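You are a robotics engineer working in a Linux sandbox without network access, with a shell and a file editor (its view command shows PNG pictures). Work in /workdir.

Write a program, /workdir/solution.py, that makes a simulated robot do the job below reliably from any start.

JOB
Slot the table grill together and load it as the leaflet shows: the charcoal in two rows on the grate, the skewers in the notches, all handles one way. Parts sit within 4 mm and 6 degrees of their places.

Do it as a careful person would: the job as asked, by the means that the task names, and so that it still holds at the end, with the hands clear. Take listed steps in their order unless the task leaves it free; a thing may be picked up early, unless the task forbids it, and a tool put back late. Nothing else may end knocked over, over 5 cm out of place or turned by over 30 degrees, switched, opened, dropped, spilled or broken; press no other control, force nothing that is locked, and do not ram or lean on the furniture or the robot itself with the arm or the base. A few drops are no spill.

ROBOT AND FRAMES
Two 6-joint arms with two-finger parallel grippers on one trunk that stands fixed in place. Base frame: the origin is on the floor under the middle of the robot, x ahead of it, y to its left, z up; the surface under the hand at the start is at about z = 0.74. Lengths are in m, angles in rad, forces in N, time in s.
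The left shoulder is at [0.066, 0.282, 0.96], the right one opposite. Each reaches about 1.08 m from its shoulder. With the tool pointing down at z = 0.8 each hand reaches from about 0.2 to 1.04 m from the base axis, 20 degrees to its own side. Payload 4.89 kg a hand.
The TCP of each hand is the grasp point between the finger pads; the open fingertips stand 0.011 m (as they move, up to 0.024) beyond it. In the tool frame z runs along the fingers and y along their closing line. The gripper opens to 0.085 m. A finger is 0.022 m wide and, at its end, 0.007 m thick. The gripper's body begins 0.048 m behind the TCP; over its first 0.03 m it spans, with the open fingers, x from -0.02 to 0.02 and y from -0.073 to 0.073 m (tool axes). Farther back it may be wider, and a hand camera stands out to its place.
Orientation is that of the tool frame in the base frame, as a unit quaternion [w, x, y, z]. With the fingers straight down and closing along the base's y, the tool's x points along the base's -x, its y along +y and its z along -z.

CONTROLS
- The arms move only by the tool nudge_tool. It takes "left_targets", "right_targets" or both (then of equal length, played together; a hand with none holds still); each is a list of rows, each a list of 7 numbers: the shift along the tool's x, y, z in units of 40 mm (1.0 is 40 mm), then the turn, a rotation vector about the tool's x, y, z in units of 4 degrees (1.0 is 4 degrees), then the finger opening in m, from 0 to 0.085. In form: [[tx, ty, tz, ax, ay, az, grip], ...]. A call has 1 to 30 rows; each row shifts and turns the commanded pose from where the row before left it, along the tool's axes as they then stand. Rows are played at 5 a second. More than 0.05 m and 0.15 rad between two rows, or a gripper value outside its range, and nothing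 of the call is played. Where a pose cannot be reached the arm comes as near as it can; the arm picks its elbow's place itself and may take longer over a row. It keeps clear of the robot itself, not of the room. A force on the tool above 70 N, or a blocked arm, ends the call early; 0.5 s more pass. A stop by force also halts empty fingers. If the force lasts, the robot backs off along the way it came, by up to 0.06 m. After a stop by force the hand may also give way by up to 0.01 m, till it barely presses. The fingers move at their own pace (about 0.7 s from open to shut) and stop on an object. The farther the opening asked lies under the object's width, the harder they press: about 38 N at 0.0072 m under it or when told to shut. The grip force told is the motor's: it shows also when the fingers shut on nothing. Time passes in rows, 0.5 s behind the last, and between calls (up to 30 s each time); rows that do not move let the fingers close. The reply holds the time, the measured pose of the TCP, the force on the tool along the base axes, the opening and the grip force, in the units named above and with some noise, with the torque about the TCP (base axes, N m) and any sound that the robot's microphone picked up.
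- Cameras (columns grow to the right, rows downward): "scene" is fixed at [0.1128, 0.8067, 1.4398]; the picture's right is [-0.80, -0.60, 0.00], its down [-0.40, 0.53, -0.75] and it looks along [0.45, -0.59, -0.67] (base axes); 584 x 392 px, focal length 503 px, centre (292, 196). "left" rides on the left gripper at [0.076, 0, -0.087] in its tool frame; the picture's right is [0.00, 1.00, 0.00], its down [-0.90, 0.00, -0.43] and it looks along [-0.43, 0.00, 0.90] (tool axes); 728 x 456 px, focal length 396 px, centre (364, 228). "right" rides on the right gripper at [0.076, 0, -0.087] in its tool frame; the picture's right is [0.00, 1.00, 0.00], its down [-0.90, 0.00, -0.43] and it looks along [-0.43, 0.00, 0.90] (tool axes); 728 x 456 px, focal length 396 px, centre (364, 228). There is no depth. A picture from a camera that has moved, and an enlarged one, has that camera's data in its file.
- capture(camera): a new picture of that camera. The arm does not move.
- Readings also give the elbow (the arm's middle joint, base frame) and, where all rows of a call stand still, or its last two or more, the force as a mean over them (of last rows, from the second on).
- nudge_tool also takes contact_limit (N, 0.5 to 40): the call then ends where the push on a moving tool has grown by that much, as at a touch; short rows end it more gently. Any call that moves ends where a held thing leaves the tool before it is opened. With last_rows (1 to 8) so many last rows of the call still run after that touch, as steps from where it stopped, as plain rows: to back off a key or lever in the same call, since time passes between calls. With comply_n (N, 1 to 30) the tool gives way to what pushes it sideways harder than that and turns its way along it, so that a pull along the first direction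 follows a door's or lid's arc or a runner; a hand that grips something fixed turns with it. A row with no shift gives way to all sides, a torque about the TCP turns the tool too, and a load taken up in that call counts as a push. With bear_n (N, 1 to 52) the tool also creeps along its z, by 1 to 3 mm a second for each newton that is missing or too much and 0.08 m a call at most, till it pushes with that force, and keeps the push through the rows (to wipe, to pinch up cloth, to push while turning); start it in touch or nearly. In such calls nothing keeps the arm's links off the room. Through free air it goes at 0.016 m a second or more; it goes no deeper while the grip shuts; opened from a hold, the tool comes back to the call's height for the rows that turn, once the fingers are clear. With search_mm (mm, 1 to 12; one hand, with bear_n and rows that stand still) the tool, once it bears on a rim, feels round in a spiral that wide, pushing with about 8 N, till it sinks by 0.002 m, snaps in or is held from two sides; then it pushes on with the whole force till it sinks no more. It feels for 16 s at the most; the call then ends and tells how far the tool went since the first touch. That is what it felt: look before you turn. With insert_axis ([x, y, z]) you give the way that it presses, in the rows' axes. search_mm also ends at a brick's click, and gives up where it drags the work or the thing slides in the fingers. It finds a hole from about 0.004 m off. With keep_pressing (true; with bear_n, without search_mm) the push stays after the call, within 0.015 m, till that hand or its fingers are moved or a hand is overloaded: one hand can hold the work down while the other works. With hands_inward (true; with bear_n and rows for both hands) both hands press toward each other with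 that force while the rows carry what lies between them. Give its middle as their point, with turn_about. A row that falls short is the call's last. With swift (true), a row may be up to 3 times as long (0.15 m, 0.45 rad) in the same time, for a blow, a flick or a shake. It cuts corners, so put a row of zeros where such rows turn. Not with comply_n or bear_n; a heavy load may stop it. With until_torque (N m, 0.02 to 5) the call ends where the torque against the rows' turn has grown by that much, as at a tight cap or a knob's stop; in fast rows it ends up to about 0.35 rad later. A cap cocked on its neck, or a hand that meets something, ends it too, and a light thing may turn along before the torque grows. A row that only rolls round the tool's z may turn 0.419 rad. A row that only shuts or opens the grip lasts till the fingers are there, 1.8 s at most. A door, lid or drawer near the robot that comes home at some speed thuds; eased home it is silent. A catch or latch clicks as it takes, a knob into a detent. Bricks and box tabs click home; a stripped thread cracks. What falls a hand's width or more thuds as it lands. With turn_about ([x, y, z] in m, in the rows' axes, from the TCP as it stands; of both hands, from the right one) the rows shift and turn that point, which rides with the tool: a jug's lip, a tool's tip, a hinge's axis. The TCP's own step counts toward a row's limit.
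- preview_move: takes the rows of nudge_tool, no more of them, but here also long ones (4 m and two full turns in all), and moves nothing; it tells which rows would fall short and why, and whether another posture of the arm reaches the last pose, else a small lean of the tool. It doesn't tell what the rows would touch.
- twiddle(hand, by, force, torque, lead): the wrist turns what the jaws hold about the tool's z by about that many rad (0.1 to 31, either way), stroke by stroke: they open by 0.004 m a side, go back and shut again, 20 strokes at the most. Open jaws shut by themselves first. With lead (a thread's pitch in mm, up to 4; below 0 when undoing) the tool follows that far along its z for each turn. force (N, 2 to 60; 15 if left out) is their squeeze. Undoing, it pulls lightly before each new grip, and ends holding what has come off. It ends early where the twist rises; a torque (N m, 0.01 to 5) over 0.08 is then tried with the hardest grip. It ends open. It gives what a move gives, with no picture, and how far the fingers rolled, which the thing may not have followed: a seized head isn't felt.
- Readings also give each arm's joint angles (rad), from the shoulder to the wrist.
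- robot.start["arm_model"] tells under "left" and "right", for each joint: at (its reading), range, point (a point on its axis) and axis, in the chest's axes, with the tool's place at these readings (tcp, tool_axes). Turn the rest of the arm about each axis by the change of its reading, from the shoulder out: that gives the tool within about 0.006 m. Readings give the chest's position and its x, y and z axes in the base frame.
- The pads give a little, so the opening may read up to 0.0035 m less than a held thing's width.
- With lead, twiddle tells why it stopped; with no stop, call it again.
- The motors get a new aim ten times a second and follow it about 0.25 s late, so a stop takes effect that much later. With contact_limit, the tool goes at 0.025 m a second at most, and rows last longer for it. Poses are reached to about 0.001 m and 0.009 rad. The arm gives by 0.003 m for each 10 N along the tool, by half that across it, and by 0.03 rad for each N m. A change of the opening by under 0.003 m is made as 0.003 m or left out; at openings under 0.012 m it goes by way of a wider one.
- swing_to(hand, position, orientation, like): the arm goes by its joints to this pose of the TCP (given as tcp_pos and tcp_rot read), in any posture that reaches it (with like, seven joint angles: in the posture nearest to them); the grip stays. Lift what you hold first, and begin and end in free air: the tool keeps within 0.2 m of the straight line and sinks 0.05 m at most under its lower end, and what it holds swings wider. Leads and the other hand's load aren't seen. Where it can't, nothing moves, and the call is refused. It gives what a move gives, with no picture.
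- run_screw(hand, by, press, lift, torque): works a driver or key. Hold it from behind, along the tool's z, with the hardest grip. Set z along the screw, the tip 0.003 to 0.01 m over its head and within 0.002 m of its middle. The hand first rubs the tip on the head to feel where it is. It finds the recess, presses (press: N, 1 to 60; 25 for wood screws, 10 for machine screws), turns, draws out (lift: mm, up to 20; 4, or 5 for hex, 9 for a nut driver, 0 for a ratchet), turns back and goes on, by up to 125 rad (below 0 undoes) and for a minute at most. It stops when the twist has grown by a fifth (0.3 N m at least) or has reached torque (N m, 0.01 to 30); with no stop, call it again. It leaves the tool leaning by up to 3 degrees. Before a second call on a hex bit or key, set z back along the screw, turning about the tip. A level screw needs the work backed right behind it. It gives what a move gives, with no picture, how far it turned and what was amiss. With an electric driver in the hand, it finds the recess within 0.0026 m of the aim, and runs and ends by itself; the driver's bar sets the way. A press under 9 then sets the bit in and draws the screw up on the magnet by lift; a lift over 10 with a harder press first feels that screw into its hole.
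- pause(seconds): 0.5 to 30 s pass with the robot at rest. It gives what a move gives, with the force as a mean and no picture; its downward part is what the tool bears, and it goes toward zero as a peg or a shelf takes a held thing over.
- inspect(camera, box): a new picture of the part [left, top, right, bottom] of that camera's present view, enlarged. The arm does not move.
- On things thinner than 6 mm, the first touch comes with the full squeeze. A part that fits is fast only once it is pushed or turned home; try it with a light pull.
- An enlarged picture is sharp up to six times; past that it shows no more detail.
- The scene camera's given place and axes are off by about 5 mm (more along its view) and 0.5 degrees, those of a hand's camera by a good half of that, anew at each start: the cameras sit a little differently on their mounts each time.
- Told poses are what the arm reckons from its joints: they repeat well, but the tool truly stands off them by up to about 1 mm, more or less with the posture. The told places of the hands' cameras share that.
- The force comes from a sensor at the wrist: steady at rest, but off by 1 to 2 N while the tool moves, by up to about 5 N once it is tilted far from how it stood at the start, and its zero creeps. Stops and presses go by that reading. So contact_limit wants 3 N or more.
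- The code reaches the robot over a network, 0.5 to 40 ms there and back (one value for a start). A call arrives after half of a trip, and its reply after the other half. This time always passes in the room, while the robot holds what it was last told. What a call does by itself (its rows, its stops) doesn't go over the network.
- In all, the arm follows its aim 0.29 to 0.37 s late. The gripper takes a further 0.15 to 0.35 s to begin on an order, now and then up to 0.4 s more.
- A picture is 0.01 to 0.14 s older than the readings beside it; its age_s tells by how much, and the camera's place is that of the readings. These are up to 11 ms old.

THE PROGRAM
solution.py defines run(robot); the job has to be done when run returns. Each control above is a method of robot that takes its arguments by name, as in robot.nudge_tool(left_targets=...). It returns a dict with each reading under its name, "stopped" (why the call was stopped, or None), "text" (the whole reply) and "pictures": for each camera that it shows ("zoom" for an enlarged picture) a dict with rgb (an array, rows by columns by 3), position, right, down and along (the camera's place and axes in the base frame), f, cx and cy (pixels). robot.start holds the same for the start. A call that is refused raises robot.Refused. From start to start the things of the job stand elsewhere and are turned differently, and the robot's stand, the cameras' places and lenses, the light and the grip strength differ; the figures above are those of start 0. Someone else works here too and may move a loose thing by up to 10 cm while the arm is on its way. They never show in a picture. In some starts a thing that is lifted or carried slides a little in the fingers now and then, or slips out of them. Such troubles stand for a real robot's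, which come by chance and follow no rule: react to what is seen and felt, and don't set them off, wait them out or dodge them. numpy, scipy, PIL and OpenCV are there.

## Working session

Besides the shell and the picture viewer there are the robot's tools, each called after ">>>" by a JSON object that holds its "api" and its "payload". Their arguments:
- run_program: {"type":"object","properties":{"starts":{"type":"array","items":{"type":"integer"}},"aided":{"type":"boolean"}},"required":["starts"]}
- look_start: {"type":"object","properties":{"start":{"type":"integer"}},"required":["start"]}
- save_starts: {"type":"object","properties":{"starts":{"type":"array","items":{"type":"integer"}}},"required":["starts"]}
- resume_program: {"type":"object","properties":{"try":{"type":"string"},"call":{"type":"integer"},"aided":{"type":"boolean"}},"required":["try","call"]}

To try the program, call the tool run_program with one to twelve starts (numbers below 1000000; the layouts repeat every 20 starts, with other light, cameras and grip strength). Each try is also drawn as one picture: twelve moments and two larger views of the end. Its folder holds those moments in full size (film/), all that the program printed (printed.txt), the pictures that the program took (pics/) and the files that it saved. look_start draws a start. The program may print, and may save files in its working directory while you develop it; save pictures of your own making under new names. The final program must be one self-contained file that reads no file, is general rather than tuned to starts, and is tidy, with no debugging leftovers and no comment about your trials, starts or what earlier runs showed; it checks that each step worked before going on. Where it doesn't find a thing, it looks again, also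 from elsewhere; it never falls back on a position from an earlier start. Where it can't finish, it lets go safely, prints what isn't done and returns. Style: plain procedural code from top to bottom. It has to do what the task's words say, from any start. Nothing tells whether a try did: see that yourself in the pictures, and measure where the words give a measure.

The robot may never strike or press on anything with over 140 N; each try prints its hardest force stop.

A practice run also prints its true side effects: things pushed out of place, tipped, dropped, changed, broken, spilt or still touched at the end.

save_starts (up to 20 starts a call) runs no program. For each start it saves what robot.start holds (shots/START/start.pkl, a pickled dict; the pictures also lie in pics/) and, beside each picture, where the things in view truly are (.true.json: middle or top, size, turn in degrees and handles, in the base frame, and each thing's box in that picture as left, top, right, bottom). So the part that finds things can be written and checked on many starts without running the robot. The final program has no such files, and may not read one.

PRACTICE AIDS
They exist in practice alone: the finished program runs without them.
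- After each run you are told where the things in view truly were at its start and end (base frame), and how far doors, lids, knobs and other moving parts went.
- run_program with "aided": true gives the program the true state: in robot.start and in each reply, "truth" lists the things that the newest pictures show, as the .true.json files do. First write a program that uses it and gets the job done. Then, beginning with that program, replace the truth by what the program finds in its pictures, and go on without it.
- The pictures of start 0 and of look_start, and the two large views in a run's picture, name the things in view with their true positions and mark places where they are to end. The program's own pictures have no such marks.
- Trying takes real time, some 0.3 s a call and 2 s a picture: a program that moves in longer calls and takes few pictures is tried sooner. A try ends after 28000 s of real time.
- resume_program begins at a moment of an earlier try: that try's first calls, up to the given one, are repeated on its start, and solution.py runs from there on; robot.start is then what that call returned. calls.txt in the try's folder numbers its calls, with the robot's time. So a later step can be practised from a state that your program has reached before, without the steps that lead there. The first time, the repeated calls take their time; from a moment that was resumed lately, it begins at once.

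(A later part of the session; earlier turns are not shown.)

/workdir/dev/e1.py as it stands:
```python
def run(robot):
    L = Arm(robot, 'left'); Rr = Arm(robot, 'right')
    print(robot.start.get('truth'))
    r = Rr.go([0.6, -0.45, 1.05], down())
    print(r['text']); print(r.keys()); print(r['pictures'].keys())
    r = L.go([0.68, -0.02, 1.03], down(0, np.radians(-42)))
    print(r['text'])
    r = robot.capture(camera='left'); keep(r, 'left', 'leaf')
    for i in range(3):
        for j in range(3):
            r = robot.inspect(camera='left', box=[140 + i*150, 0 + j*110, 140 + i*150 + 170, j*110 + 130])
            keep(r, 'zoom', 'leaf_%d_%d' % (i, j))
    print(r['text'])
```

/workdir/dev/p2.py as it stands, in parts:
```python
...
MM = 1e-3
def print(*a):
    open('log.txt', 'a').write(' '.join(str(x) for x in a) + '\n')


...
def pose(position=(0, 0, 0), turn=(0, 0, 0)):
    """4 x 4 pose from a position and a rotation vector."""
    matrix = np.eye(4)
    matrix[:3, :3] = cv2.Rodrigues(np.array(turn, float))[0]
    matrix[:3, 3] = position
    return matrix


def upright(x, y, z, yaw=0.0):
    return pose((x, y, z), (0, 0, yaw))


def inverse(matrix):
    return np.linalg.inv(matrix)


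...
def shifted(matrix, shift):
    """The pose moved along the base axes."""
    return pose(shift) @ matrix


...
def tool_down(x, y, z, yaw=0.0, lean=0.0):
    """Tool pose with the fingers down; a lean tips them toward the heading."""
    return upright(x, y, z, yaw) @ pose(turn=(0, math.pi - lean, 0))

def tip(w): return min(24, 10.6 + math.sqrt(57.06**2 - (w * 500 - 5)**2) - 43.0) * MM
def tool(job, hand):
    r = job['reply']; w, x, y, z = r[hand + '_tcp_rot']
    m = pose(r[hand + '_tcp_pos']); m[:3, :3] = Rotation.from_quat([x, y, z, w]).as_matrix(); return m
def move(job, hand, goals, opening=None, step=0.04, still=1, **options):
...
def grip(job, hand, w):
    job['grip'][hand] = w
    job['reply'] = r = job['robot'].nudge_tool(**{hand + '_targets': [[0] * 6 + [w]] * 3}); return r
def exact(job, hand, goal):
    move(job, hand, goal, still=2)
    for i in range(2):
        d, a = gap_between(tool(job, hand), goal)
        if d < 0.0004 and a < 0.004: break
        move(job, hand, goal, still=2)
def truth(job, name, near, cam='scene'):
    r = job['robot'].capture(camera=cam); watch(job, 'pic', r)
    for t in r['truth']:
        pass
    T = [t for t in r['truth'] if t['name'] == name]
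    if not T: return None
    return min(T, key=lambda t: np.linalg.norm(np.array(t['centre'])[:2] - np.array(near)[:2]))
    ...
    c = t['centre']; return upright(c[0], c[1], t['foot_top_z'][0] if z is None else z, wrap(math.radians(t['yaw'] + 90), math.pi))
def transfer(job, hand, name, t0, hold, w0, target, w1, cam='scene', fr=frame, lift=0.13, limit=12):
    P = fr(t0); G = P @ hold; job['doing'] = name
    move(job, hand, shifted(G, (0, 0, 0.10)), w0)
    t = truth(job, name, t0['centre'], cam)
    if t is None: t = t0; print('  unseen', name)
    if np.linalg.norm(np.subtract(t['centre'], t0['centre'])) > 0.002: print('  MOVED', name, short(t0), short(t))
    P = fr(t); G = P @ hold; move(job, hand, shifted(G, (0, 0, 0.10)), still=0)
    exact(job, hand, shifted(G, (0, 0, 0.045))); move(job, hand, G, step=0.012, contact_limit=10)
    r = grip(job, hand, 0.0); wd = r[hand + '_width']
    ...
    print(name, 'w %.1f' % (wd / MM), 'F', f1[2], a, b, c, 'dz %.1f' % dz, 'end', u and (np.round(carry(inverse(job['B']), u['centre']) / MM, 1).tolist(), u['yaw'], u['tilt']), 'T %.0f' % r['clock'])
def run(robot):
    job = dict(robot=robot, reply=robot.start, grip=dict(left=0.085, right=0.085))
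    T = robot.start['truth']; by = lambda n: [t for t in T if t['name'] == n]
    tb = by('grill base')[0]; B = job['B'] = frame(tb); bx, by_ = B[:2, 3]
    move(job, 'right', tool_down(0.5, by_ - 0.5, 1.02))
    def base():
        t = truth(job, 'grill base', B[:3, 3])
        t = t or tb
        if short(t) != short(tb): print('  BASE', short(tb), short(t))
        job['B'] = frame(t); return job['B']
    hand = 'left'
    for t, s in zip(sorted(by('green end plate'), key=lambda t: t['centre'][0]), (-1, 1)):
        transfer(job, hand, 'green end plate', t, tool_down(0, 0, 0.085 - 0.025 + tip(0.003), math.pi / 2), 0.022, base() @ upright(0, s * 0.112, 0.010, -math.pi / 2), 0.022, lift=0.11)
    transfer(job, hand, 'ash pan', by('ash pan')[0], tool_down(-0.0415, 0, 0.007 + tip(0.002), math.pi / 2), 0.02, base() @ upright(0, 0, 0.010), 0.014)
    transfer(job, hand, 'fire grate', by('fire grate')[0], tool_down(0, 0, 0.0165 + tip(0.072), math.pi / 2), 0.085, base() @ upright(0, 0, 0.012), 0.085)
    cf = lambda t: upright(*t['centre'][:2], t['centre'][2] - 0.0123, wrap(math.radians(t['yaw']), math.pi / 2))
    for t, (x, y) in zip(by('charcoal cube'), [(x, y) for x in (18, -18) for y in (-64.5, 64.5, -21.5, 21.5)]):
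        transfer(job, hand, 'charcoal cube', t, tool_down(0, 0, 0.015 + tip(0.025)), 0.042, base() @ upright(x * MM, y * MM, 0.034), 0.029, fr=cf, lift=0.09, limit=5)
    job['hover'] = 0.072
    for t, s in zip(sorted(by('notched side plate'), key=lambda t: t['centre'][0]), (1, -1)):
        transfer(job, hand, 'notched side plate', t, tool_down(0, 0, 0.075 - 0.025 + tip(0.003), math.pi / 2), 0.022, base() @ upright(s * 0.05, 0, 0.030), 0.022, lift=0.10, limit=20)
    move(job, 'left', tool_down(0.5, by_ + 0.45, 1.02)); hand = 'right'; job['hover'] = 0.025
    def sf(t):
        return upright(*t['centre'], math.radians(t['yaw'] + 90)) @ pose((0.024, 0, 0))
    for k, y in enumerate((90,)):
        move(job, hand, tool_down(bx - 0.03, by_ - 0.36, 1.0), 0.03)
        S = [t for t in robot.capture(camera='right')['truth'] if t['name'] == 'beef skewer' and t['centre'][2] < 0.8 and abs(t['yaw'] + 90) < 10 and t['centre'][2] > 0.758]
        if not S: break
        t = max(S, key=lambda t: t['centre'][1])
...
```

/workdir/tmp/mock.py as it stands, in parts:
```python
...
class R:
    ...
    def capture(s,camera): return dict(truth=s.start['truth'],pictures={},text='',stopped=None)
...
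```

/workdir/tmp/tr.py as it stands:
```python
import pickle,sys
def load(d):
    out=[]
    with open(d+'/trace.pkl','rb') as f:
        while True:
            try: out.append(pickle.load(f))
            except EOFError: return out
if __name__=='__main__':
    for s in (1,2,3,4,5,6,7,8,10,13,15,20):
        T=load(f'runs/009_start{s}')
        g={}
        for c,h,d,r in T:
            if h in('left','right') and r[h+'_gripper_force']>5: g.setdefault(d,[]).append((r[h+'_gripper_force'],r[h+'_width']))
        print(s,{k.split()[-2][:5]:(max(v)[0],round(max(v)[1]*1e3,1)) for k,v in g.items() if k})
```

```bash
cd /workdir
cat dev/vis0.py; cat dev/mont.py; cat dev/meas.py | head -60; ls shots/0 shots/0/pics; ls runs/004_start9 | head -80
```

```text
import math, numpy as np, cv2, pickle
from scipy.spatial.transform import Rotation
from scipy import ndimage
exec(open('/workdir/src/10_geometry.py').read())
MM=1e-3
CAMERA_TILT=0.4447
MOUNT=pose((0.076,0,-0.087),(0,-CAMERA_TILT,0))@pose(turn=(0,0,math.pi/2))
def loadpic(path,hand):
    p=pickle.load(open(path+'.pkl','rb'))
    C=np.eye(4); C[:3,:3]=Rotation.from_matrix(np.stack([p['right'],p['down'],p['along']],1)).as_matrix(); C[:3,3]=p['position']
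    told={'left':(75.3,-0.6,-87.4),'right':(76.5,-0.3,-85.3)}[hand]
    M=MOUNT.copy(); M[:3,3]=np.array(told)*MM
    return dict(rgb=p['rgb'].astype(np.float32),f=p['f'],centre=np.array([p['cx'],p['cy']])-0.5,tool=C@inverse(M),hand=hand,reading=p['reading'],told=M)
def project(pic,cam,P):
    q=carry(inverse(cam),P); return q[...,:2]/q[...,2:]*pic['f']+pic['centre'], q[...,2]
def mkshape(edges,step=4.0):
    P,T,N1,N2,RAD=[],[],[],[],[]
    for a,b,n1,n2,rad in edges:
        a,b=np.array(a,float),np.array(b,float); n=max(1,int(round(np.linalg.norm(b-a)/step)))
        for t in (np.arange(n)+0.5)/n:
            P.append((a+(b-a)*t)*MM); T.append(unit(b-a)); N1.append(n1); N2.append(n2); RAD.append(rad*MM)
    return dict(P=np.array(P),T=np.array(T),n1=np.array(N1,float),n2=np.array(N2,float),rad=np.array(RAD))
def outline(shape,X,cam):
    eye=carry(inverse(X),cam[:3,3]); view=unit(eye-shape['P'])
    side=unit(np.cross(shape['T'],view)); side*=np.sign(((shape['n1']+shape['n2'])*side).sum(1))[:,None]
    sil=((shape['n1']*view).sum(1)>0)!=((shape['n2']*view).sum(1)>0)
    return carry(X,shape['P']+side*shape['rad'][:,None]), side@X[:3,:3].T, sil
def search(pic,uv,n,reach,sig=0.8):
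    s=np.arange(-reach-3,reach+3.01,0.5); t=np.stack([-n[:,1],n[:,0]],1)
    g=pic.setdefault('grey',pic['rgb']@np.array([.5,.35,.15],np.float32))
    prof=0
    for k in (-2,-1,0,1,2):
        q=(uv[:,None]+s[None,:,None]*n[:,None]+k*t[:,None]).astype(np.float32)
        prof=prof+cv2.remap(g,q[...,0],q[...,1],cv2.INTER_CUBIC,borderMode=cv2.BORDER_REPLICATE)/5
    d=ndimage.gaussian_filter1d(prof,sig*2,axis=1,order=1)*2
    peak=(d>=np.roll(d,1,1))&(d>np.roll(d,-1,1))&(abs(s)<=reach)
    sc=np.where(peak,d*np.exp(-0.5*(s/reach)**2),0); i=sc.argmax(1).clip(1,len(s)-2); r=np.arange(len(i))
    a,b,c=d[r,i-1],d[r,i],d[r,i+1]
    return s[i]+0.25*(a-c)/(a-2*b+c-1e-9), np.where(sc[r,i]>0,b,0)
def fit(build,x,sigma,reaches=(12,6,3,2,2),mask=None):
    x=np.array(x,float); x0=x.copy(); sigma=np.array(sigma,float)
    for reach in reaches:
        M=[]
        for shape,X,pic,cam in build(x):
            P,out,ok=outline(shape,X,cam); uv,z=project(pic,cam,P)
            t=unit(project(pic,cam,P+1e-3*shape['T']@X[:3,:3].T)[0]-uv); n=np.stack([-t[:,1],t[:,0]],1)
            n*=np.sign(((project(pic,cam,P+1e-3*out)[0]-uv)*n).sum(1))[:,None]
            ok&=(uv[:,0]>4)&(uv[:,0]<724)&(uv[:,1]>4)&(uv[:,1]<452)
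            if mask: ok&=mask(shape,pic,uv)
            off,st=search(pic,uv,n,reach*(pic['f']/396)**.7); ok&=st>2
            M.append((ok,uv+off[:,None]*n,n,np.minimum(st/12,1)))
        def res(x):
            return np.concatenate([((project(pic,cam,outline(shape,X,cam)[0])[0]-q)*n).sum(1)[ok]*396/pic['f'] for (shape,X,pic,cam),(ok,q,n,w) in zip(build(x),M)])
        W=np.concatenate([w[ok] for ok,q,n,w in M])
        for it in range(4):
            r=res(x); J=np.stack([(res(x+1e-5*e)-r)/1e-5 for e in np.eye(len(x))],1)
            w=W/(1+(r/(0.2*reach))**2)**2/0.5**2
            H=J.T@(J*w[:,None])+np.diag(sigma**-2.); x-=np.linalg.solve(H,J.T@(w*r)+(x-x0)/sigma**2)
    return x,res(x),M,np.sqrt(np.diag(np.linalg.inv(H)))
import sys
from PIL import Image
# usage: mont.py out cols dir name name ... (name:r rotates by 180)
out, cols, d = sys.argv[1], int(sys.argv[2]), sys.argv[3]
ims=[]
for n in sys.argv[4:]:
    rot = n.endswith(':r'); n = n[:-2] if rot else n
    im = Image.open(f'{d}/{n}.png').convert('RGB')
    ims.append(im.rotate(180) if rot else im)
w=max(i.size[0] for i in ims); h=max(i.size[1] for i in ims)
W=Image.new('RGB',(w*cols,h*((len(ims)+cols-1)//cols)))
for k,i in enumerate(ims): W.paste(i,((k%cols)*w,(k//cols)*h))
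W.save(out)
import numpy as np, cv2, pickle
def load(p): return pickle.load(open(p if p.endswith('.pkl') else p+'.pkl','rb'))
def project(pic, P):
    d = P - pic['position']; z = d @ pic['along']
    return np.stack([pic['cx'] + pic['f'] * (d @ pic['right']) / z, pic['cy'] + pic['f'] * (d @ pic['down']) / z], -1)
def grid(im, ur, vr, s, step=5, gamma=1.0):
    im = (255*(im/255.)**gamma).astype(np.uint8).copy()
    o = im.copy()
    for u in range(int(np.ceil(ur[0]/step))*step, int(ur[1])+1, step):
        x=int(round((u-ur[0])*s)); cv2.line(o,(x,0),(x,im.shape[0]),(0,255,255) if u%(2*step)==0 else (0,120,255),1)
        if u%(2*step)==0: cv2.putText(im,str(u),(x+2,12),0,0.4,(0,255,0),1)
    for v in range(int(np.ceil(vr[0]/step))*step, int(vr[1])+1, step):
        y=int(round((vr[1]-v)*s)); cv2.line(o,(0,y),(im.shape[1],y),(0,255,255) if v%(2*step)==0 else (0,120,255),1)
        if v%(2*step)==0: cv2.putText(im,str(v),(2,y-2),0,0.4,(0,255,0),1)
    return cv2.addWeighted(im,0.8,o,0.2,0)
def ortho(pic, O, U, V, ur, vr, s):
    u = ur[0] + np.arange(int((ur[1]-ur[0])*s))/s; v = vr[1] - np.arange(int((vr[1]-vr[0])*s))/s
    P = np.array(O) + u[None,:,None]*1e-3*np.array(U) + v[:,None,None]*1e-3*np.array(V)
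    uv = (project(pic,P)-0.5).astype(np.float32)
    return cv2.remap(pic['rgb'], uv[...,0], uv[...,1], cv2.INTER_CUBIC)
def save(n, im): cv2.imwrite(n, im[:,:,::-1])
def corrected(path, hand, d, r):
    from scipy.spatial.transform import Rotation as Ro
    p=load(path); C=np.stack([p['right'],p['down'],p['along']],1)
    p['position']=p['position']+C@np.array(d)*1e-3; C=C@Ro.from_rotvec(np.radians(r)).as_matrix()
    p['right'],p['down'],p['along']=C.T; return p
def panel(p,O,U,V,ur,vr,s,step=5,gamma=0.7): return grid(ortho(p,O,U,V,ur,vr,s),ur,vr,s,step,gamma)
def sheet(rows):
    rows=[np.hstack([np.pad(i,((0,max(j.shape[0] for j in r)-i.shape[0]),(0,4),(0,0))) for i in r]) for r in rows]
    w=max(r.shape[1] for r in rows); return np.vstack([np.pad(r,((0,4),(0,w-r.shape[1]),(0,0))) for r in rows])
shots/0:
pics
start.pkl

shots/0/pics:
000_left.json
000_left.png
000_left.true.json
000_right.json
000_right.png
000_right.true.json
000_scene.json
000_scene.png
000_scene.true.json
above.pkl
above.png
base_obl.pkl
base_obl.png
base_obl_a.pkl
base_obl_a.png
base_obl_b.pkl
base_obl_b.png
base_top.pkl
base_top.png
base_top_l.pkl
base_top_l.png
base_top_l_a.pkl
base_top_l_a.png
base_top_l_b.pkl
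base_top_l_b.png
base_top_r.pkl
base_top_r.png
base_top_r_a.pkl
base_top_r_a.png
base_top_r_b.pkl
base_top_r_b.png
calls.txt
done.pkl
done.png
film
film.png
grate_obl.pkl
grate_obl.png
grate_obl_a.pkl
grate_obl_a.png
grate_top_a.pkl
grate_top_a.png
leaf.pkl
leaf.png
p4.pkl
p4.png
p5.pkl
p5.png
p6.pkl
p6.png
pan_top.pkl
pan_top.png
pan_top_a.pkl
pan_top_a.png
pics
plates_front.pkl
plates_front.png
plates_front_a.pkl
plates_front_a.png
plates_front_b.pkl
plates_front_b.png
plates_front_c.pkl
plates_front_c.png
plates_top.pkl
plates_top.png
plates_top_a.pkl
plates_top_a.png
printed.txt
rack_side.pkl
rack_side.png
rack_side_a.pkl
rack_side_a.png
rack_side_b.pkl
rack_side_b.png
sk_obl.pkl
sk_obl.png
sk_obl_a.pkl
sk_obl_a.png
sk_side.pkl
sk_side.png
sk_side_a.pkl
sk_side_a.png
sk_top.pkl
sk_top.png
sk_top_a.pkl
sk_top_a.png
sk_top_b.pkl
sk_top_b.png
solution.py
```

View /workdir/runs/009_start5/film.png

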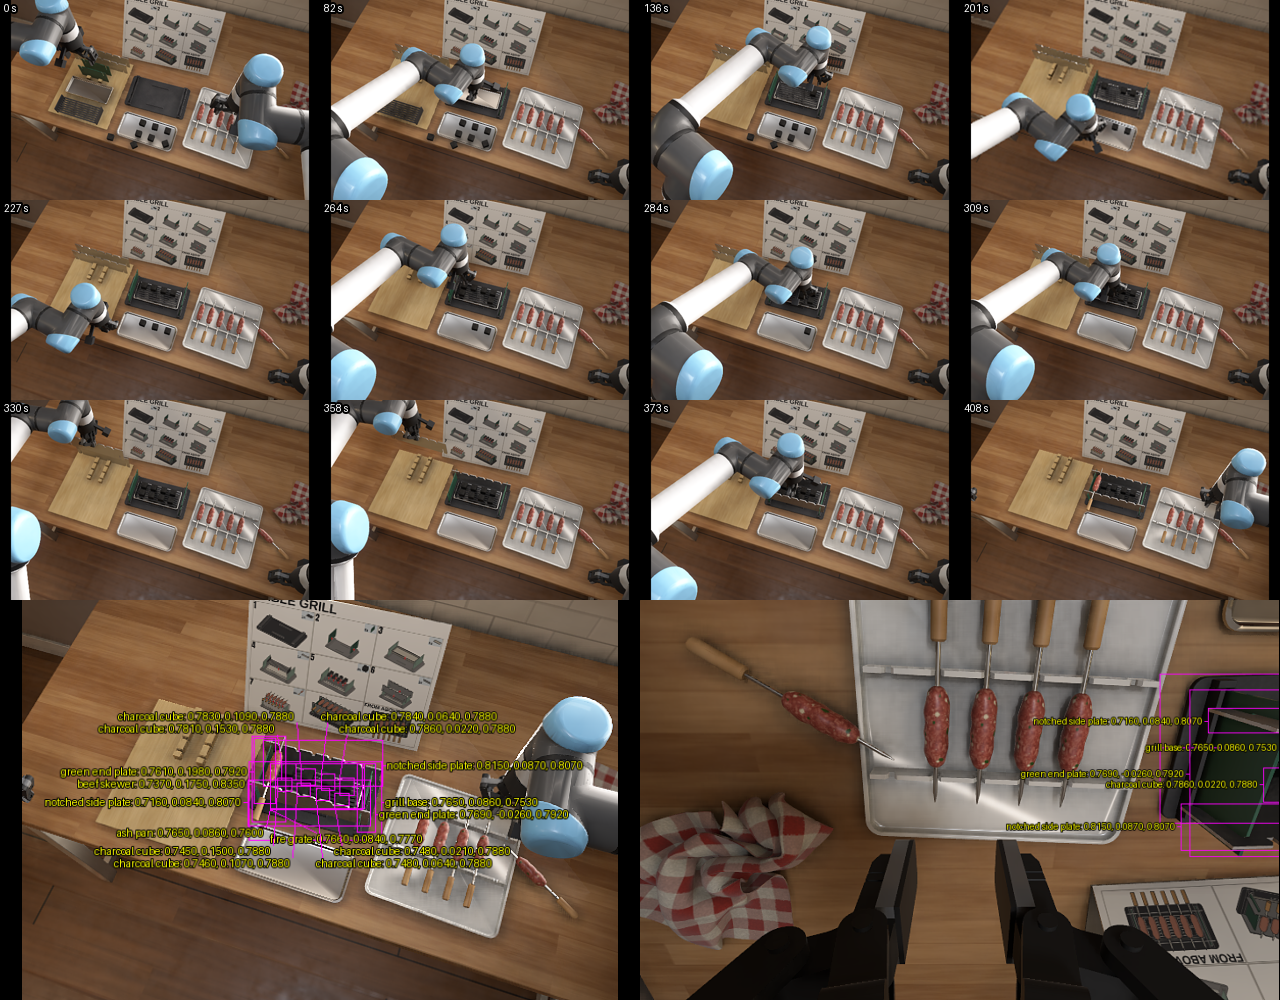

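```bash
cd /workdir && ls runs/009_start5/pics | head -12; ls runs/009_start5/pics | wc -l; cat runs/009_start5/pics/$(ls runs/009_start5/pics | grep json | tail -1) | head -c 700; echo; head -5 runs/009_start5/calls.txt | cut -c1-200; df -h /workdir | tail -1; du -sh runs; python - <<'E'
import pickle,glob,json
for s in range(20):
    out=[]; seen=set()
    for cam in('scene','left','right'):
        T=json.load(open(f'shots/{s}/pics/000_{cam}.true.json'))
        T=T if isinstance(T,list) else T['things']
        for t in T:
            k=(t['name'],tuple(t['centre']))
            if k in seen: continue
            seen.add(k)
            if t['name']=='grill base': b=t
    al=[k for k in seen]
    tt={ (t['name'],tuple(t['centre'])):t for cam in('scene','left','right') for t in (lambda T:T if isinstance(T,list) else T['things'])(json.load(open(f'shots/{s}/pics/000_{cam}.true.json')))}
    r=lambda t:'(%d,%d,%d y%d t%d)'%((t['centre'][0]-b['centre'][0])*1e3,(t['centre'][1]-b['centre'][1])*1e3,t['centre'][2]*1e3,t['yaw'],t['tilt'])
    print(s,b['centre'][:2],'G',[r(t) for t in tt.values() if t['name']=='fire grate'],'P',[r(t) for t in tt.values() if t['name']=='ash pan'],'C',' '.join(r(t) for t in tt.values() if t['name']=='charcoal cube' and (t['centre'][2]!=0.756 or t['tilt'])),'S',' '.join(r(t) for t in tt.values() if t['name']=='beef skewer' and (t['centre'][2]!=0.76)))
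E
```

```text
000_left.json
000_left.png
000_right.json
000_right.png
000_scene.json
000_scene.png
002_scene.json
002_scene.png
004_scene.json
004_scene.png
011_scene.json
011_scene.png
188
{"position": [0.5905, 0.1688, 1.0345], "right": [-0.0352, 0.9994, 0.0088], "down": [0.9003, 0.0278, 0.4345], "along": [0.4339, 0.0232, -0.9007], "f": 395.9, "cx": 364.0, "cy": 228.0, "age_s": 0.027}
1 2.3 s nudge_tool
2 2.3 s capture
3 5.8 s nudge_tool
4 5.8 s capture
5 6.7 s nudge_tool
/dev/vda        252G  2.4G   79G   3% /
898M	runs
0 [0.601, 0.127] G ['(-164,317,771 y-91 t0)'] P ['(-61,315,758 y-91 t0)'] C (-149,140,752 y-69 t0) (-218,-251,752 y117 t0) (-227,88,752 y-129 t0) (-229,-80,752 y161 t0) S 
1 [0.609, -0.013] G ['(-164,298,771 y-90 t0)'] P ['(-61,298,758 y-90 t0)'] C (-236,-11,752 y-37 t0) (-219,-219,752 y149 t0) S 
2 [0.659, 0.13] G ['(-165,305,771 y-90 t0)'] P ['(-62,305,758 y-90 t0)'] C (-99,135,752 y94 t0) (-232,-146,752 y94 t0) (111,-39,752 y-21 t0) (-234,111,752 y1 t0) S 
3 [0.611, -0.016] G ['(-183,343,771 y94 t0)'] P ['(-66,302,758 y-88 t0)'] C (-173,133,752 y2 t0) (-221,-162,752 y88 t0) S 
4 [0.603, -0.029] G ['(-163,307,771 y-88 t0)'] P ['(-60,310,758 y-88 t0)'] C (132,50,752 y140 t0) (-146,-129,752 y100 t0) (-219,-266,752 y-68 t0) S 
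5 [0.765, 0.086] G ['(-171,299,771 y-90 t0)'] P ['(-68,299,758 y-90 t0)'] C (-240,25,752 y-46 t0) (-238,130,752 y93 t0) S 
6 [0.609, -0.02] G ['(-164,305,771 y-90 t0)'] P ['(-61,305,758 y-90 t0)'] C (-241,-205,752 y-111 t0) (137,48,752 y-2 t0) (-224,-133,752 y-84 t0) S 
7 [0.722, -0.021] G ['(-177,306,771 y-90 t0)'] P ['(-74,306,758 y-90 t0)'] C (-234,-238,752 y-71 t0) (-244,2,752 y161 t0) S 
8 [0.661, 0.025] G ['(-167,310,771 y-90 t0)'] P ['(-64,310,758 y-90 t0)'] C (-236,119,752 y8 t0) (-218,-146,752 y111 t0) S (-240,-321,752 y-179 t120)
9 [0.61, -0.017] G ['(-165,302,771 y-90 t0)'] P ['(-62,302,758 y-90 t0)'] C (-234,-112,752 y-161 t0) (-237,-18,752 y-70 t0) (126,18,752 y38 t0) (-221,-164,752 y180 t0) S 
10 [0.659, -0.02] G ['(-165,305,771 y-90 t0)'] P ['(-62,305,758 y-90 t0)'] C (-240,-135,752 y-106 t0) (-217,-240,752 y-72 t0) (-102,132,752 y161 t0) (113,91,752 y-158 t0) S 
11 [0.762, -0.033] G ['(-168,317,771 y-90 t0)'] P ['(-65,317,758 y-90 t0)'] C (-189,151,752 y-177 t0) (-221,-154,752 y140 t0) (-236,162,752 y177 t0) S 
12 [0.608, -0.031] G ['(-167,318,771 y-93 t0)'] P ['(-64,313,758 y-93 t0)'] C (114,97,752 y-134 t0) (-190,-115,752 y-98 t0) (109,-34,752 y154 t0) S 
13 [0.672, -0.017] G ['(-181,398,767 y91 t2)'] P ['(-82,316,758 y-95 t0)'] C (-250,-63,752 y54 t0) (-248,73,752 y-128 t0) S 
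14 [0.602, -0.026] G ['(-157,311,771 y-90 t0)'] P ['(-54,311,758 y-90 t0)'] C (-224,114,752 y-179 t0) (-181,140,752 y-176 t0) S 
15 [0.619, 0.022] G ['(-201,226,767 y81 t2)'] P ['(-71,313,758 y-90 t0)'] C (-250,-86,752 y90 t0) S 
16 [0.606, -0.029] G ['(-161,314,771 y-90 t0)'] P ['(-58,314,758 y-90 t0)'] C (-228,-32,752 y-17 t0) (176,232,752 y-12 t0) (124,14,752 y-119 t0) S 
17 [0.719, 0.038] G ['(-174,297,771 y-90 t0)'] P ['(-71,297,758 y-90 t0)'] C (-249,-8,752 y-177 t0) (-244,-62,752 y30 t0) (-240,-270,752 y-15 t0) S 
18 [0.649, 0.038] G ['(-191,360,767 y81 t2)'] P ['(-52,297,758 y-90 t0)'] C (-218,-200,752 y54 t0) (-207,-261,752 y-14 t0) S 
19 [0.751, 0.087] G ['(-155,320,771 y-93 t0)'] P ['(-54,298,758 y-90 t0)'] C (-225,126,752 y47 t0) (123,57,752 y168 t0) S 
```

```bash
cd /workdir && python - <<'E'
s=open('dev/p2.py').read()
i=s.index('def transfer(')
lib=s[:i]
open('dev/p2lib.py','w').write(lib)
open('dev/e1.py','w').write(lib+'''
def run(robot):
    job = dict(robot=robot, reply=robot.start, grip=dict(left=0.085, right=0.085)); hand='right'
    tb=[t for t in robot.start['truth'] if t['name']=='grill base'][0]; bx,by=tb['centre'][:2]
    def sf(t): return upright(*t['centre'], math.radians(t['yaw'] + 90)) @ pose((0.024, 0, 0))
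    for k,(w,x,d) in enumerate([(11,-90,9),(8,-90,9),(12.5,-90,9),(11,-100,9),(11,-90,5),(11,-90,12),(0,-64,6),(11,-90,9),(12.5,-90,9),(8,-100,9)]):
        move(job, hand, tool_down(bx - 0.03, by - 0.36, 0.95), 0.03)
        S = [t for t in robot.capture(camera='right')['truth'] if t['name'] == 'beef skewer' and abs(t['yaw'] + 90) < 10 and 0.7585< t['centre'][2] < 0.762]
        if not S: break
        t=S[k%len(S)]; P=sf(t); G=P@tool_down(x*MM,0,-d*MM+tip(0.014))
        move(job,hand,shifted(G,(0,0,0.04)),0.028); exact(job,hand,shifted(G,(0,0,0.03))); move(job,hand,G,step=0.012,contact_limit=10)
        r=grip(job,hand,w*MM); out=['w',w,x,d,'got %.1f F %.0f'%(r['right_width']/MM,r['right_gripper_force'])]
        H=inverse(tool(job,hand))@pose(t['centre'])
        def rel():
            c=(tool(job,hand)@H)[:3,3]; u=truth(job,'beef skewer',c,'right'); r=job['reply']
            return '%s t%s w%.1f F%.0f T%.2f|'%(np.round((np.array(u['centre'])-c)/MM).astype(int),u['tilt'],r['right_width']/MM,r['right_gripper_force'],r['right_torque'][1]) if u else 'unseen'
        move(job,hand,[shifted(G,(0,0,0.02)),shifted(G,(0,0,0.125))],step=0.025,still=3); out.append(rel())
        move(job,hand,[shifted(G,(0,-0.15,0.125)),shifted(G,(0,0,0.125))],still=3); out.append(rel())
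        move(job,hand,shifted(G,(0,0,0.02))); move(job,hand,G,step=0.004,contact_limit=5); grip(job,hand,0.026); move(job,hand,shifted(G,(0,0,0.08)))
        print(*out)
''')
E
cp dev/e1.py solution.py
```

```text
(no output)
```

>>> {"api": "run_program", "payload": {"starts": [1,2,6,13,7], "aided": true}}

```text
start 1: the program ran to its end; ended at 69 s after 50 calls; force stops 1, the hardest at 117 N; side effects: grill skewer broken; picture: runs/010_start1/film.png
truly, at the start (base frame, m): grill base middle [0.609, -0.013, 0.753], turned -92.0 degrees; green end plate middle [0.648, 0.285, 0.794], turned -90.0 degrees; notched side plate middle [0.716, 0.285, 0.789], turned -90.0 degrees; green end plate middle [0.614, 0.285, 0.794], turned -90.0 degrees; notched side plate middle [0.682, 0.285, 0.789], turned -90.0 degrees; ash pan middle [0.547, 0.285, 0.758], turned -90.0 degrees; fire grate middle [0.444, 0.285, 0.771], turned -90.0 degrees; charcoal cube middle [0.373, -0.024, 0.752], turned -37.0 degrees; charcoal cube middle [0.424, 0.008, 0.756], turned -88.0 degrees; charcoal cube middle [0.424, -0.048, 0.756], turned -92.0 degrees; charcoal cube middle [0.389, -0.232, 0.752], turned 149.0 degrees; charcoal cube middle [0.422, 0.08, 0.756], turned -163.0 degrees; charcoal cube middle [0.474, 0.008, 0.756], turned -93.0 degrees; charcoal cube middle [0.474, -0.048, 0.756], turned -86.0 degrees; charcoal cube middle [0.474, -0.104, 0.756], turned -90.0 degrees; beef skewer middle [0.565, -0.215, 0.76], turned -90.0 degrees
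truly, at the end (base frame, m): grill base middle [0.609, -0.013, 0.753], turned -92.0 degrees; green end plate middle [0.648, 0.285, 0.794], turned -90.0 degrees; notched side plate middle [0.716, 0.285, 0.789], turned -90.0 degrees; green end plate middle [0.614, 0.285, 0.794], turned -90.0 degrees; notched side plate middle [0.682, 0.285, 0.789], turned -90.0 degrees; ash pan middle [0.547, 0.285, 0.758], turned -90.0 degrees; fire grate middle [0.444, 0.285, 0.771], turned -90.0 degrees; charcoal cube middle [0.373, -0.024, 0.752], turned -37.0 degrees; charcoal cube middle [0.424, 0.008, 0.756], turned -88.0 degrees; charcoal cube middle [0.424, -0.048, 0.756], turned -92.0 degrees; charcoal cube middle [0.384, -0.236, 0.752], turned 168.0 degrees; charcoal cube middle [0.422, 0.08, 0.756], turned -163.0 degrees; charcoal cube middle [0.474, 0.008, 0.756], turned -93.0 degrees; charcoal cube middle [0.474, -0.048, 0.756], turned -86.0 degrees; charcoal cube middle [0.474, -0.104, 0.756], turned -90.0 degrees; beef skewer middle [0.486, -0.21, 0.768], turned -96.0 degrees

start 2: the program ran to its end; ended at 25 s after 18 calls; force stops 0; side effects: none; picture: runs/010_start2/film.png
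truly, at the start (base frame, m): grill base middle [0.659, 0.13, 0.753], turned -90.0 degrees; green end plate middle [0.698, 0.435, 0.794], turned -90.0 degrees; notched side plate middle [0.766, 0.435, 0.789], turned -90.0 degrees; green end plate middle [0.664, 0.435, 0.794], turned -90.0 degrees; notched side plate middle [0.732, 0.435, 0.789], turned -90.0 degrees; ash pan middle [0.597, 0.435, 0.758], turned -90.0 degrees; fire grate middle [0.494, 0.435, 0.771], turned -90.0 degrees; charcoal cube middle [0.559, 0.265, 0.752], turned 94.0 degrees; charcoal cube middle [0.474, 0.158, 0.756], turned -88.0 degrees; charcoal cube middle [0.474, 0.102, 0.756], turned -92.0 degrees; charcoal cube middle [0.427, -0.016, 0.752], turned 94.0 degrees; charcoal cube middle [0.771, 0.091, 0.752], turned -21.0 degrees; charcoal cube middle [0.524, 0.158, 0.756], turned -93.0 degrees; charcoal cube middle [0.524, 0.102, 0.756], turned -86.0 degrees; charcoal cube middle [0.425, 0.242, 0.752], turned 1.0 degrees; beef skewer middle [0.619, -0.07, 0.76], turned -89.0 degrees
truly, at the end (base frame, m): grill base middle [0.659, 0.13, 0.753], turned -90.0 degrees; green end plate middle [0.698, 0.435, 0.794], turned -90.0 degrees; notched side plate middle [0.766, 0.435, 0.789], turned -90.0 degrees; green end plate middle [0.664, 0.435, 0.794], turned -90.0 degrees; notched side plate middle [0.732, 0.435, 0.789], turned -90.0 degrees; ash pan middle [0.597, 0.435, 0.758], turned -90.0 degrees; fire grate middle [0.494, 0.435, 0.771], turned -90.0 degrees; charcoal cube middle [0.559, 0.265, 0.752], turned 94.0 degrees; charcoal cube middle [0.474, 0.158, 0.756], turned -88.0 degrees; charcoal cube middle [0.474, 0.102, 0.756], turned -92.0 degrees; charcoal cube middle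 [0.427, -0.016, 0.752], turned 94.0 degrees; charcoal cube middle [0.771, 0.091, 0.752], turned -21.0 degrees; charcoal cube middle [0.524, 0.158, 0.756], turned -93.0 degrees; charcoal cube middle [0.524, 0.102, 0.756], turned -86.0 degrees; charcoal cube middle [0.425, 0.242, 0.752], turned 1.0 degrees; beef skewer middle [0.612, -0.068, 0.778], turned -78.0 degrees

start 6: the program ran to its end; ended at 74 s after 50 calls; force stops 0; side effects: none; picture: runs/010_start6/film.png
truly, at the start (base frame, m): grill base middle [0.609, -0.02, 0.753], turned -90.0 degrees; green end plate middle [0.648, 0.285, 0.794], turned -90.0 degrees; notched side plate middle [0.716, 0.285, 0.789], turned -90.0 degrees; green end plate middle [0.614, 0.285, 0.794], turned -90.0 degrees; notched side plate middle [0.682, 0.285, 0.789], turned -90.0 degrees; ash pan middle [0.547, 0.285, 0.758], turned -90.0 degrees; fire grate middle [0.444, 0.285, 0.771], turned -90.0 degrees; charcoal cube middle [0.453, 0.089, 0.756], turned -79.0 degrees; charcoal cube middle [0.424, 0.02, 0.756], turned -92.0 degrees; charcoal cube middle [0.42, -0.036, 0.756], turned -96.0 degrees; charcoal cube middle [0.368, -0.225, 0.752], turned -111.0 degrees; charcoal cube middle [0.746, 0.028, 0.752], turned -2.0 degrees; charcoal cube middle [0.474, 0.016, 0.756], turned -97.0 degrees; charcoal cube middle [0.47, -0.04, 0.756], turned -90.0 degrees; charcoal cube middle [0.384, -0.153, 0.752], turned -84.0 degrees; beef skewer middle [0.565, -0.215, 0.76], turned -90.0 degrees
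truly, at the end (base frame, m): grill base middle [0.609, -0.02, 0.753], turned -90.0 degrees; green end plate middle [0.648, 0.285, 0.794], turned -90.0 degrees; notched side plate middle [0.716, 0.285, 0.789], turned -90.0 degrees; green end plate middle [0.614, 0.285, 0.794], turned -90.0 degrees; notched side plate middle [0.682, 0.285, 0.789], turned -90.0 degrees; ash pan middle [0.547, 0.285, 0.758], turned -90.0 degrees; fire grate middle [0.444, 0.285, 0.771], turned -90.0 degrees; charcoal cube middle [0.453, 0.089, 0.756], turned -79.0 degrees; charcoal cube middle [0.424, 0.02, 0.756], turned -92.0 degrees; charcoal cube middle [0.42, -0.036, 0.756], turned -96.0 degrees; charcoal cube middle [0.368, -0.225, 0.752], turned -111.0 degrees; charcoal cube middle [0.746, 0.028, 0.752], turned -2.0 degrees; charcoal cube middle [0.474, 0.016, 0.756], turned -97.0 degrees; charcoal cube middle [0.47, -0.04, 0.756], turned -90.0 degrees; charcoal cube middle [0.384, -0.153, 0.752], turned -84.0 degrees; beef skewer middle [0.576, -0.239, 0.767], turned -69.0 degrees

start 13: the program ran to its end; ended at 25 s after 18 calls; force stops 0; side effects: none; picture: runs/010_start13/film.png
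truly, at the start (base frame, m): grill base middle [0.672, -0.017, 0.753], turned -96.0 degrees; green end plate middle [0.691, 0.291, 0.794], turned -95.0 degrees; notched side plate middle [0.759, 0.286, 0.789], turned -95.0 degrees; green end plate middle [0.657, 0.294, 0.794], turned -95.0 degrees; notched side plate middle [0.725, 0.289, 0.789], turned -95.0 degrees; ash pan middle [0.59, 0.299, 0.758], turned -95.0 degrees; fire grate middle [0.491, 0.381, 0.767], turned 91.0 degrees; charcoal cube middle [0.474, 0.064, 0.756], turned -95.0 degrees; charcoal cube middle [0.474, 0.008, 0.756], turned -88.0 degrees; charcoal cube middle [0.474, -0.048, 0.756], turned -92.0 degrees; charcoal cube middle [0.422, -0.08, 0.752], turned 54.0 degrees; charcoal cube middle [0.424, 0.056, 0.752], turned -128.0 degrees; charcoal cube middle [0.524, 0.008, 0.756], turned -93.0 degrees; charcoal cube middle [0.524, -0.048, 0.756], turned -86.0 degrees; charcoal cube middle [0.525, -0.088, 0.756], turned -86.0 degrees; beef skewer middle [0.636, -0.219, 0.76], turned -94.0 degrees
truly, at the end (base frame, m): grill base middle [0.672, -0.017, 0.753], turned -96.0 degrees; green end plate middle [0.691, 0.291, 0.794], turned -95.0 degrees; notched side plate middle [0.759, 0.286, 0.789], turned -95.0 degrees; green end plate middle [0.657, 0.294, 0.794], turned -95.0 degrees; notched side plate middle [0.725, 0.289, 0.789], turned -95.0 degrees; ash pan middle [0.59, 0.299, 0.758], turned -95.0 degrees; fire grate middle [0.491, 0.381, 0.767], turned 91.0 degrees; charcoal cube middle [0.474, 0.064, 0.756], turned -95.0 degrees; charcoal cube middle [0.474, 0.008, 0.756], turned -88.0 degrees; charcoal cube middle [0.474, -0.048, 0.756], turned -92.0 degrees; charcoal cube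 middle [0.422, -0.08, 0.752], turned 54.0 degrees; charcoal cube middle [0.424, 0.056, 0.752], turned -128.0 degrees; charcoal cube middle [0.524, 0.008, 0.756], turned -93.0 degrees; charcoal cube middle [0.524, -0.048, 0.756], turned -86.0 degrees; charcoal cube middle [0.525, -0.088, 0.756], turned -86.0 degrees; beef skewer middle [0.639, -0.221, 0.752], turned -94.0 degrees

start 7: the program ran to its end; ended at 75 s after 50 calls; force stops 0; side effects: none; picture: runs/010_start7/film.png
truly, at the start (base frame, m): grill base middle [0.722, -0.021, 0.753], turned -98.0 degrees; green end plate middle [0.748, 0.285, 0.794], turned -90.0 degrees; notched side plate middle [0.816, 0.285, 0.789], turned -90.0 degrees; green end plate middle [0.714, 0.285, 0.794], turned -90.0 degrees; notched side plate middle [0.782, 0.285, 0.789], turned -90.0 degrees; ash pan middle [0.647, 0.285, 0.758], turned -90.0 degrees; fire grate middle [0.544, 0.285, 0.771], turned -90.0 degrees; charcoal cube middle [0.488, -0.259, 0.752], turned -71.0 degrees; charcoal cube middle [0.524, 0.008, 0.756], turned -88.0 degrees; charcoal cube middle [0.524, -0.048, 0.756], turned -92.0 degrees; charcoal cube middle [0.571, 0.076, 0.756], turned 84.0 degrees; charcoal cube middle [0.567, -0.09, 0.756], turned 115.0 degrees; charcoal cube middle [0.574, 0.008, 0.756], turned -93.0 degrees; charcoal cube middle [0.574, -0.048, 0.756], turned -86.0 degrees; charcoal cube middle [0.478, -0.019, 0.752], turned 161.0 degrees; beef skewer middle [0.666, -0.215, 0.76], turned -90.0 degrees
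truly, at the end (base frame, m): grill base middle [0.722, -0.021, 0.753], turned -98.0 degrees; green end plate middle [0.748, 0.285, 0.794], turned -90.0 degrees; notched side plate middle [0.816, 0.285, 0.789], turned -90.0 degrees; green end plate middle [0.714, 0.285, 0.794], turned -90.0 degrees; notched side plate middle [0.782, 0.285, 0.789], turned -90.0 degrees; ash pan middle [0.647, 0.285, 0.758], turned -90.0 degrees; fire grate middle [0.544, 0.285, 0.771], turned -90.0 degrees; charcoal cube middle [0.488, -0.259, 0.752], turned -71.0 degrees; charcoal cube middle [0.524, 0.008, 0.756], turned -88.0 degrees; charcoal cube middle [0.524, -0.048, 0.756], turned -92.0 degrees; charcoal cube middle [0.571, 0.076, 0.756], turned 84.0 degrees; charcoal cube middle [0.567, -0.09, 0.756], turned 115.0 degrees; charcoal cube middle [0.574, 0.008, 0.756], turned -93.0 degrees; charcoal cube middle [0.574, -0.048, 0.756], turned -86.0 degrees; charcoal cube middle [0.478, -0.019, 0.752], turned 161.0 degrees; beef skewer middle [0.678, -0.211, 0.752], turned -89.0 degrees
```

```bash
cd /workdir && for s in 1 2 6 13 7; do echo "== $s"; cut -c1-170 runs/010_start$s/log.txt; done
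```

```text
== 1
w 11 -90 9 got 13.3 F 10 [1 0 0] t0 w13.3 F9 T0.03| [0 0 0] t1 w13.3 F9 T0.02|
w 8 -90 9 got 12.7 F 23 [ 0  0 -1] t1 w12.7 F24 T0.03| [-1  0  0] t0 w12.7 F24 T-0.03|
   STOP row 2 (right hand): the held thing left the tool; the comma 61.2 [ 0.5013 -0.2721  0.8997] [-0.4, -0.3, 0.0] [0.02, -0.06, 0.0]
   STOP row 4 (right hand): the force on the tool passed its limit  62.7 [ 0.5001 -0.2206  0.8074] [-1.2, 0.0, 3.2] [0.08, -0.07, 0.0]
   TEXT ['stops so far: 1, the hardest at 117 N']
   STOP row 2 (right hand): the force on the tool changed by as muc 63.7 [ 0.5001 -0.2207  0.8074] [-0.4, 0.2, 1.8] [0.05, -0.05, 0.0]
   TEXT ['stops so far: 1, the hardest at 117 N']
   TEXT ['stops so far: 1, the hardest at 117 N']
w 12.5 -90 9 got 13.6 F 2 [-30   0 -51] t63 w11.5 F39 T-0.01| [ -80   62 -117] t9 w12.7 F0 T-0.06|
   TEXT ['stops so far: 1, the hardest at 117 N']
== 2
   STOP row 7 (right hand): the held thing left the tool; the comma 20.3 [ 0.5531 -0.0709  0.7742] [0.2, 0.2, -0.1] [-0.03, 0.01, 0.0]
w 11 -90 9 got 13.5 F 4 [-28   0 -52] t63 w12.7 F4 T-0.03| [-27  -1 -52] t64 w12.7 F4 T-0.09|
== 6
w 11 -90 9 got 13.3 F 5 [1 0 0] t1 w13.3 F6 T0.00| [0 1 0] t1 w13.3 F5 T-0.02|
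w 8 -90 9 got 13.3 F 11 [-1  0  0] t0 w13.3 F12 T0.01| [0 0 0] t0 w13.3 F12 T0.03|
   STOP row 3 (right hand): the held thing left the tool; the comma 65.8 [ 0.5003 -0.215   0.8111] [-0.3, 0.0, 0.7] [0.0, -0.04, 0.0]
w 12.5 -90 9 got 13.7 F 2 [-30   0 -51] t63 w13.7 F2 T-0.03| [-14 -49 -39] t51 w14.4 F4 T-0.04|
== 13
w 11 -90 9 got 13.5 F 6 [-28   1 -53] t61 w12.7 F5 T-0.17| [-27  -7 -53] t57 w16.9 F16 T0.19|
== 7
w 11 -90 9 got 13.2 F 7 [-1  0  1] t0 w13.2 F7 T0.14| [0 0 0] t0 w13.2 F7 T0.08|
w 8 -90 9 got 13.2 F 16 [1 0 0] t0 w13.2 F16 T0.14| [1 0 0] t0 w13.2 F16 T0.17|
   STOP row 6 (right hand): the force on the tool changed by as muc 70.0 [ 0.6013 -0.2126  0.7757] [-0.2, 1.2, 3.7] [-0.15, 0.09, 0.0]
w 12.5 -90 9 got 13.5 F 3 [-29   0 -51] t62 w13.5 F2 T0.14| [-23  -9 -51] t60 w15.5 F10 T0.06|
```

```bash
cd /workdir
python - <<'E'
import sys; sys.path.insert(0,'tmp')
from tr import load
T=load('runs/009_start5')
n=0
for c,h,d,r in T:
    if h=='left' and n<40:
        n+=1
        if n%8==0: print({k:v for k,v in r.items() if k.startswith('left') and ('allow' in k or 'joint' in k or 'pos' in k or 'rot' in k)})
print([k for k in r.keys()])
r=[r for c,h,d,r in T if h=='right'][-1]; print({k:v for k,v in r.items() if k.startswith('right')})
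E
cat tmp/mock.py | head -50
```

```text
{'left_tcp_pos': [0.7693, -0.026, 0.8337], 'left_tcp_rot': [0.001, -0.018, 1.0, 0.0], 'left_joint angles': [0.401, 0.983, 0.0, 0.901, 1.885, 1.571, 0.436], "left joints allow a turn about the tool's z of": [3.491, -2.618]}
{'left_tcp_pos': [0.7979, 0.3844, 0.9452], 'left_tcp_rot': [-0.002, 0.709, -0.705, -0.002], 'left_joint angles': [-0.131, 0.634, 0.0, 1.236, 1.869, 1.578, 1.445], "left joints allow a turn about the tool's z of": [4.363, -1.571]}
{'left_tcp_pos': [0.6558, 0.3848, 0.8781], 'left_tcp_rot': [0.001, -0.706, 0.708, 0.002], 'left_joint angles': [-0.166, 0.4, 0.0, 1.803, 2.201, 1.576, 1.403], "left joints allow a turn about the tool's z of": [4.363, -1.571]}
{'left_tcp_pos': [0.7236, 0.0842, 0.8067], 'left_tcp_rot': [0.001, 0.721, -0.693, -0.001], 'left_joint angles': [0.286, 0.789, 0.0, 1.349, 2.135, 1.569, 1.899], "left joints allow a turn about the tool's z of": [4.887, -1.047]}
{'left_tcp_pos': [0.5944, 0.3846, 0.8247], 'left_tcp_rot': [0.003, 0.708, -0.706, -0.001], 'left_joint angles': [-0.188, 0.372, 0.0, 2.026, 2.395, 1.569, 1.388], "left joints allow a turn about the tool's z of": [4.363, -1.571]}
['stopped', 'clock', 'left_tcp_pos', 'left_tcp_rot', 'left_force', 'left_torque', 'left_width', 'left_gripper_force', 'left_joint angles', 'left_elbow', 'right_tcp_pos', 'right_tcp_rot', 'right_force', 'right_torque', 'right_width', 'right_gripper_force', 'right_joint angles', 'right_elbow', "right joints allow a turn about the tool's z of", 'chest position', 'chest axes', 'truth']
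{'right_tcp_pos': [0.7362, -0.2732, 1.0012], 'right_tcp_rot': [0.0, -0.002, 1.0, 0.0], 'right_force': [-0.3, 0.4, 0.6], 'right_torque': [-0.06, -0.04, -0.01], 'right_width': 0.03, 'right_gripper_force': 0.0, 'right_joint angles': [0.019, 0.485, 0.0, 1.326, 1.81, 1.571, 0.016], 'right_elbow': [0.2578, -0.4088, 1.3358], "right joints allow a turn about the tool's z of": [2.967, -2.967]}
import pickle, json, numpy as np, runpy, os
from scipy.spatial.transform import Rotation as Ro
class R:
    def __init__(s):
        s.start=pickle.load(open('/workdir/shots/1/start.pkl','rb')); s.start['truth']=json.load(open('/workdir/shots/1/pics/000_scene.true.json'))['things']; s.r=dict(s.start)
    def nudge_tool(s,left_targets=None,right_targets=None,**k):
        h='left' if left_targets else 'right'; rows=left_targets or right_targets; assert 1<=len(rows)<=30
        p=np.array(s.r[h+'_tcp_pos']); w,x,y,z=s.r[h+'_tcp_rot']; Q=Ro.from_quat([x,y,z,w])
        for r in rows:
            assert np.linalg.norm(r[:3])*0.04<=0.05 and np.linalg.norm(r[3:6])*np.radians(4)<=0.15
            p=p+Q.apply(np.array(r[:3])*0.04); Q=Q*Ro.from_rotvec(np.array(r[3:6])*np.radians(4))
        x,y,z,w=Q.as_quat(); s.r=dict(s.r); s.r.update({h+'_tcp_pos':list(p),h+'_tcp_rot':[w,x,y,z],h+'_width':max(0.003,r[6])}); return s.r
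    def capture(s,camera): return dict(truth=s.start['truth'],pictures={},text='',stopped=None)
os.chdir('/workdir/tmp'); runpy.run_path('/workdir/solution.py')['run'](R()); print('ok')
```

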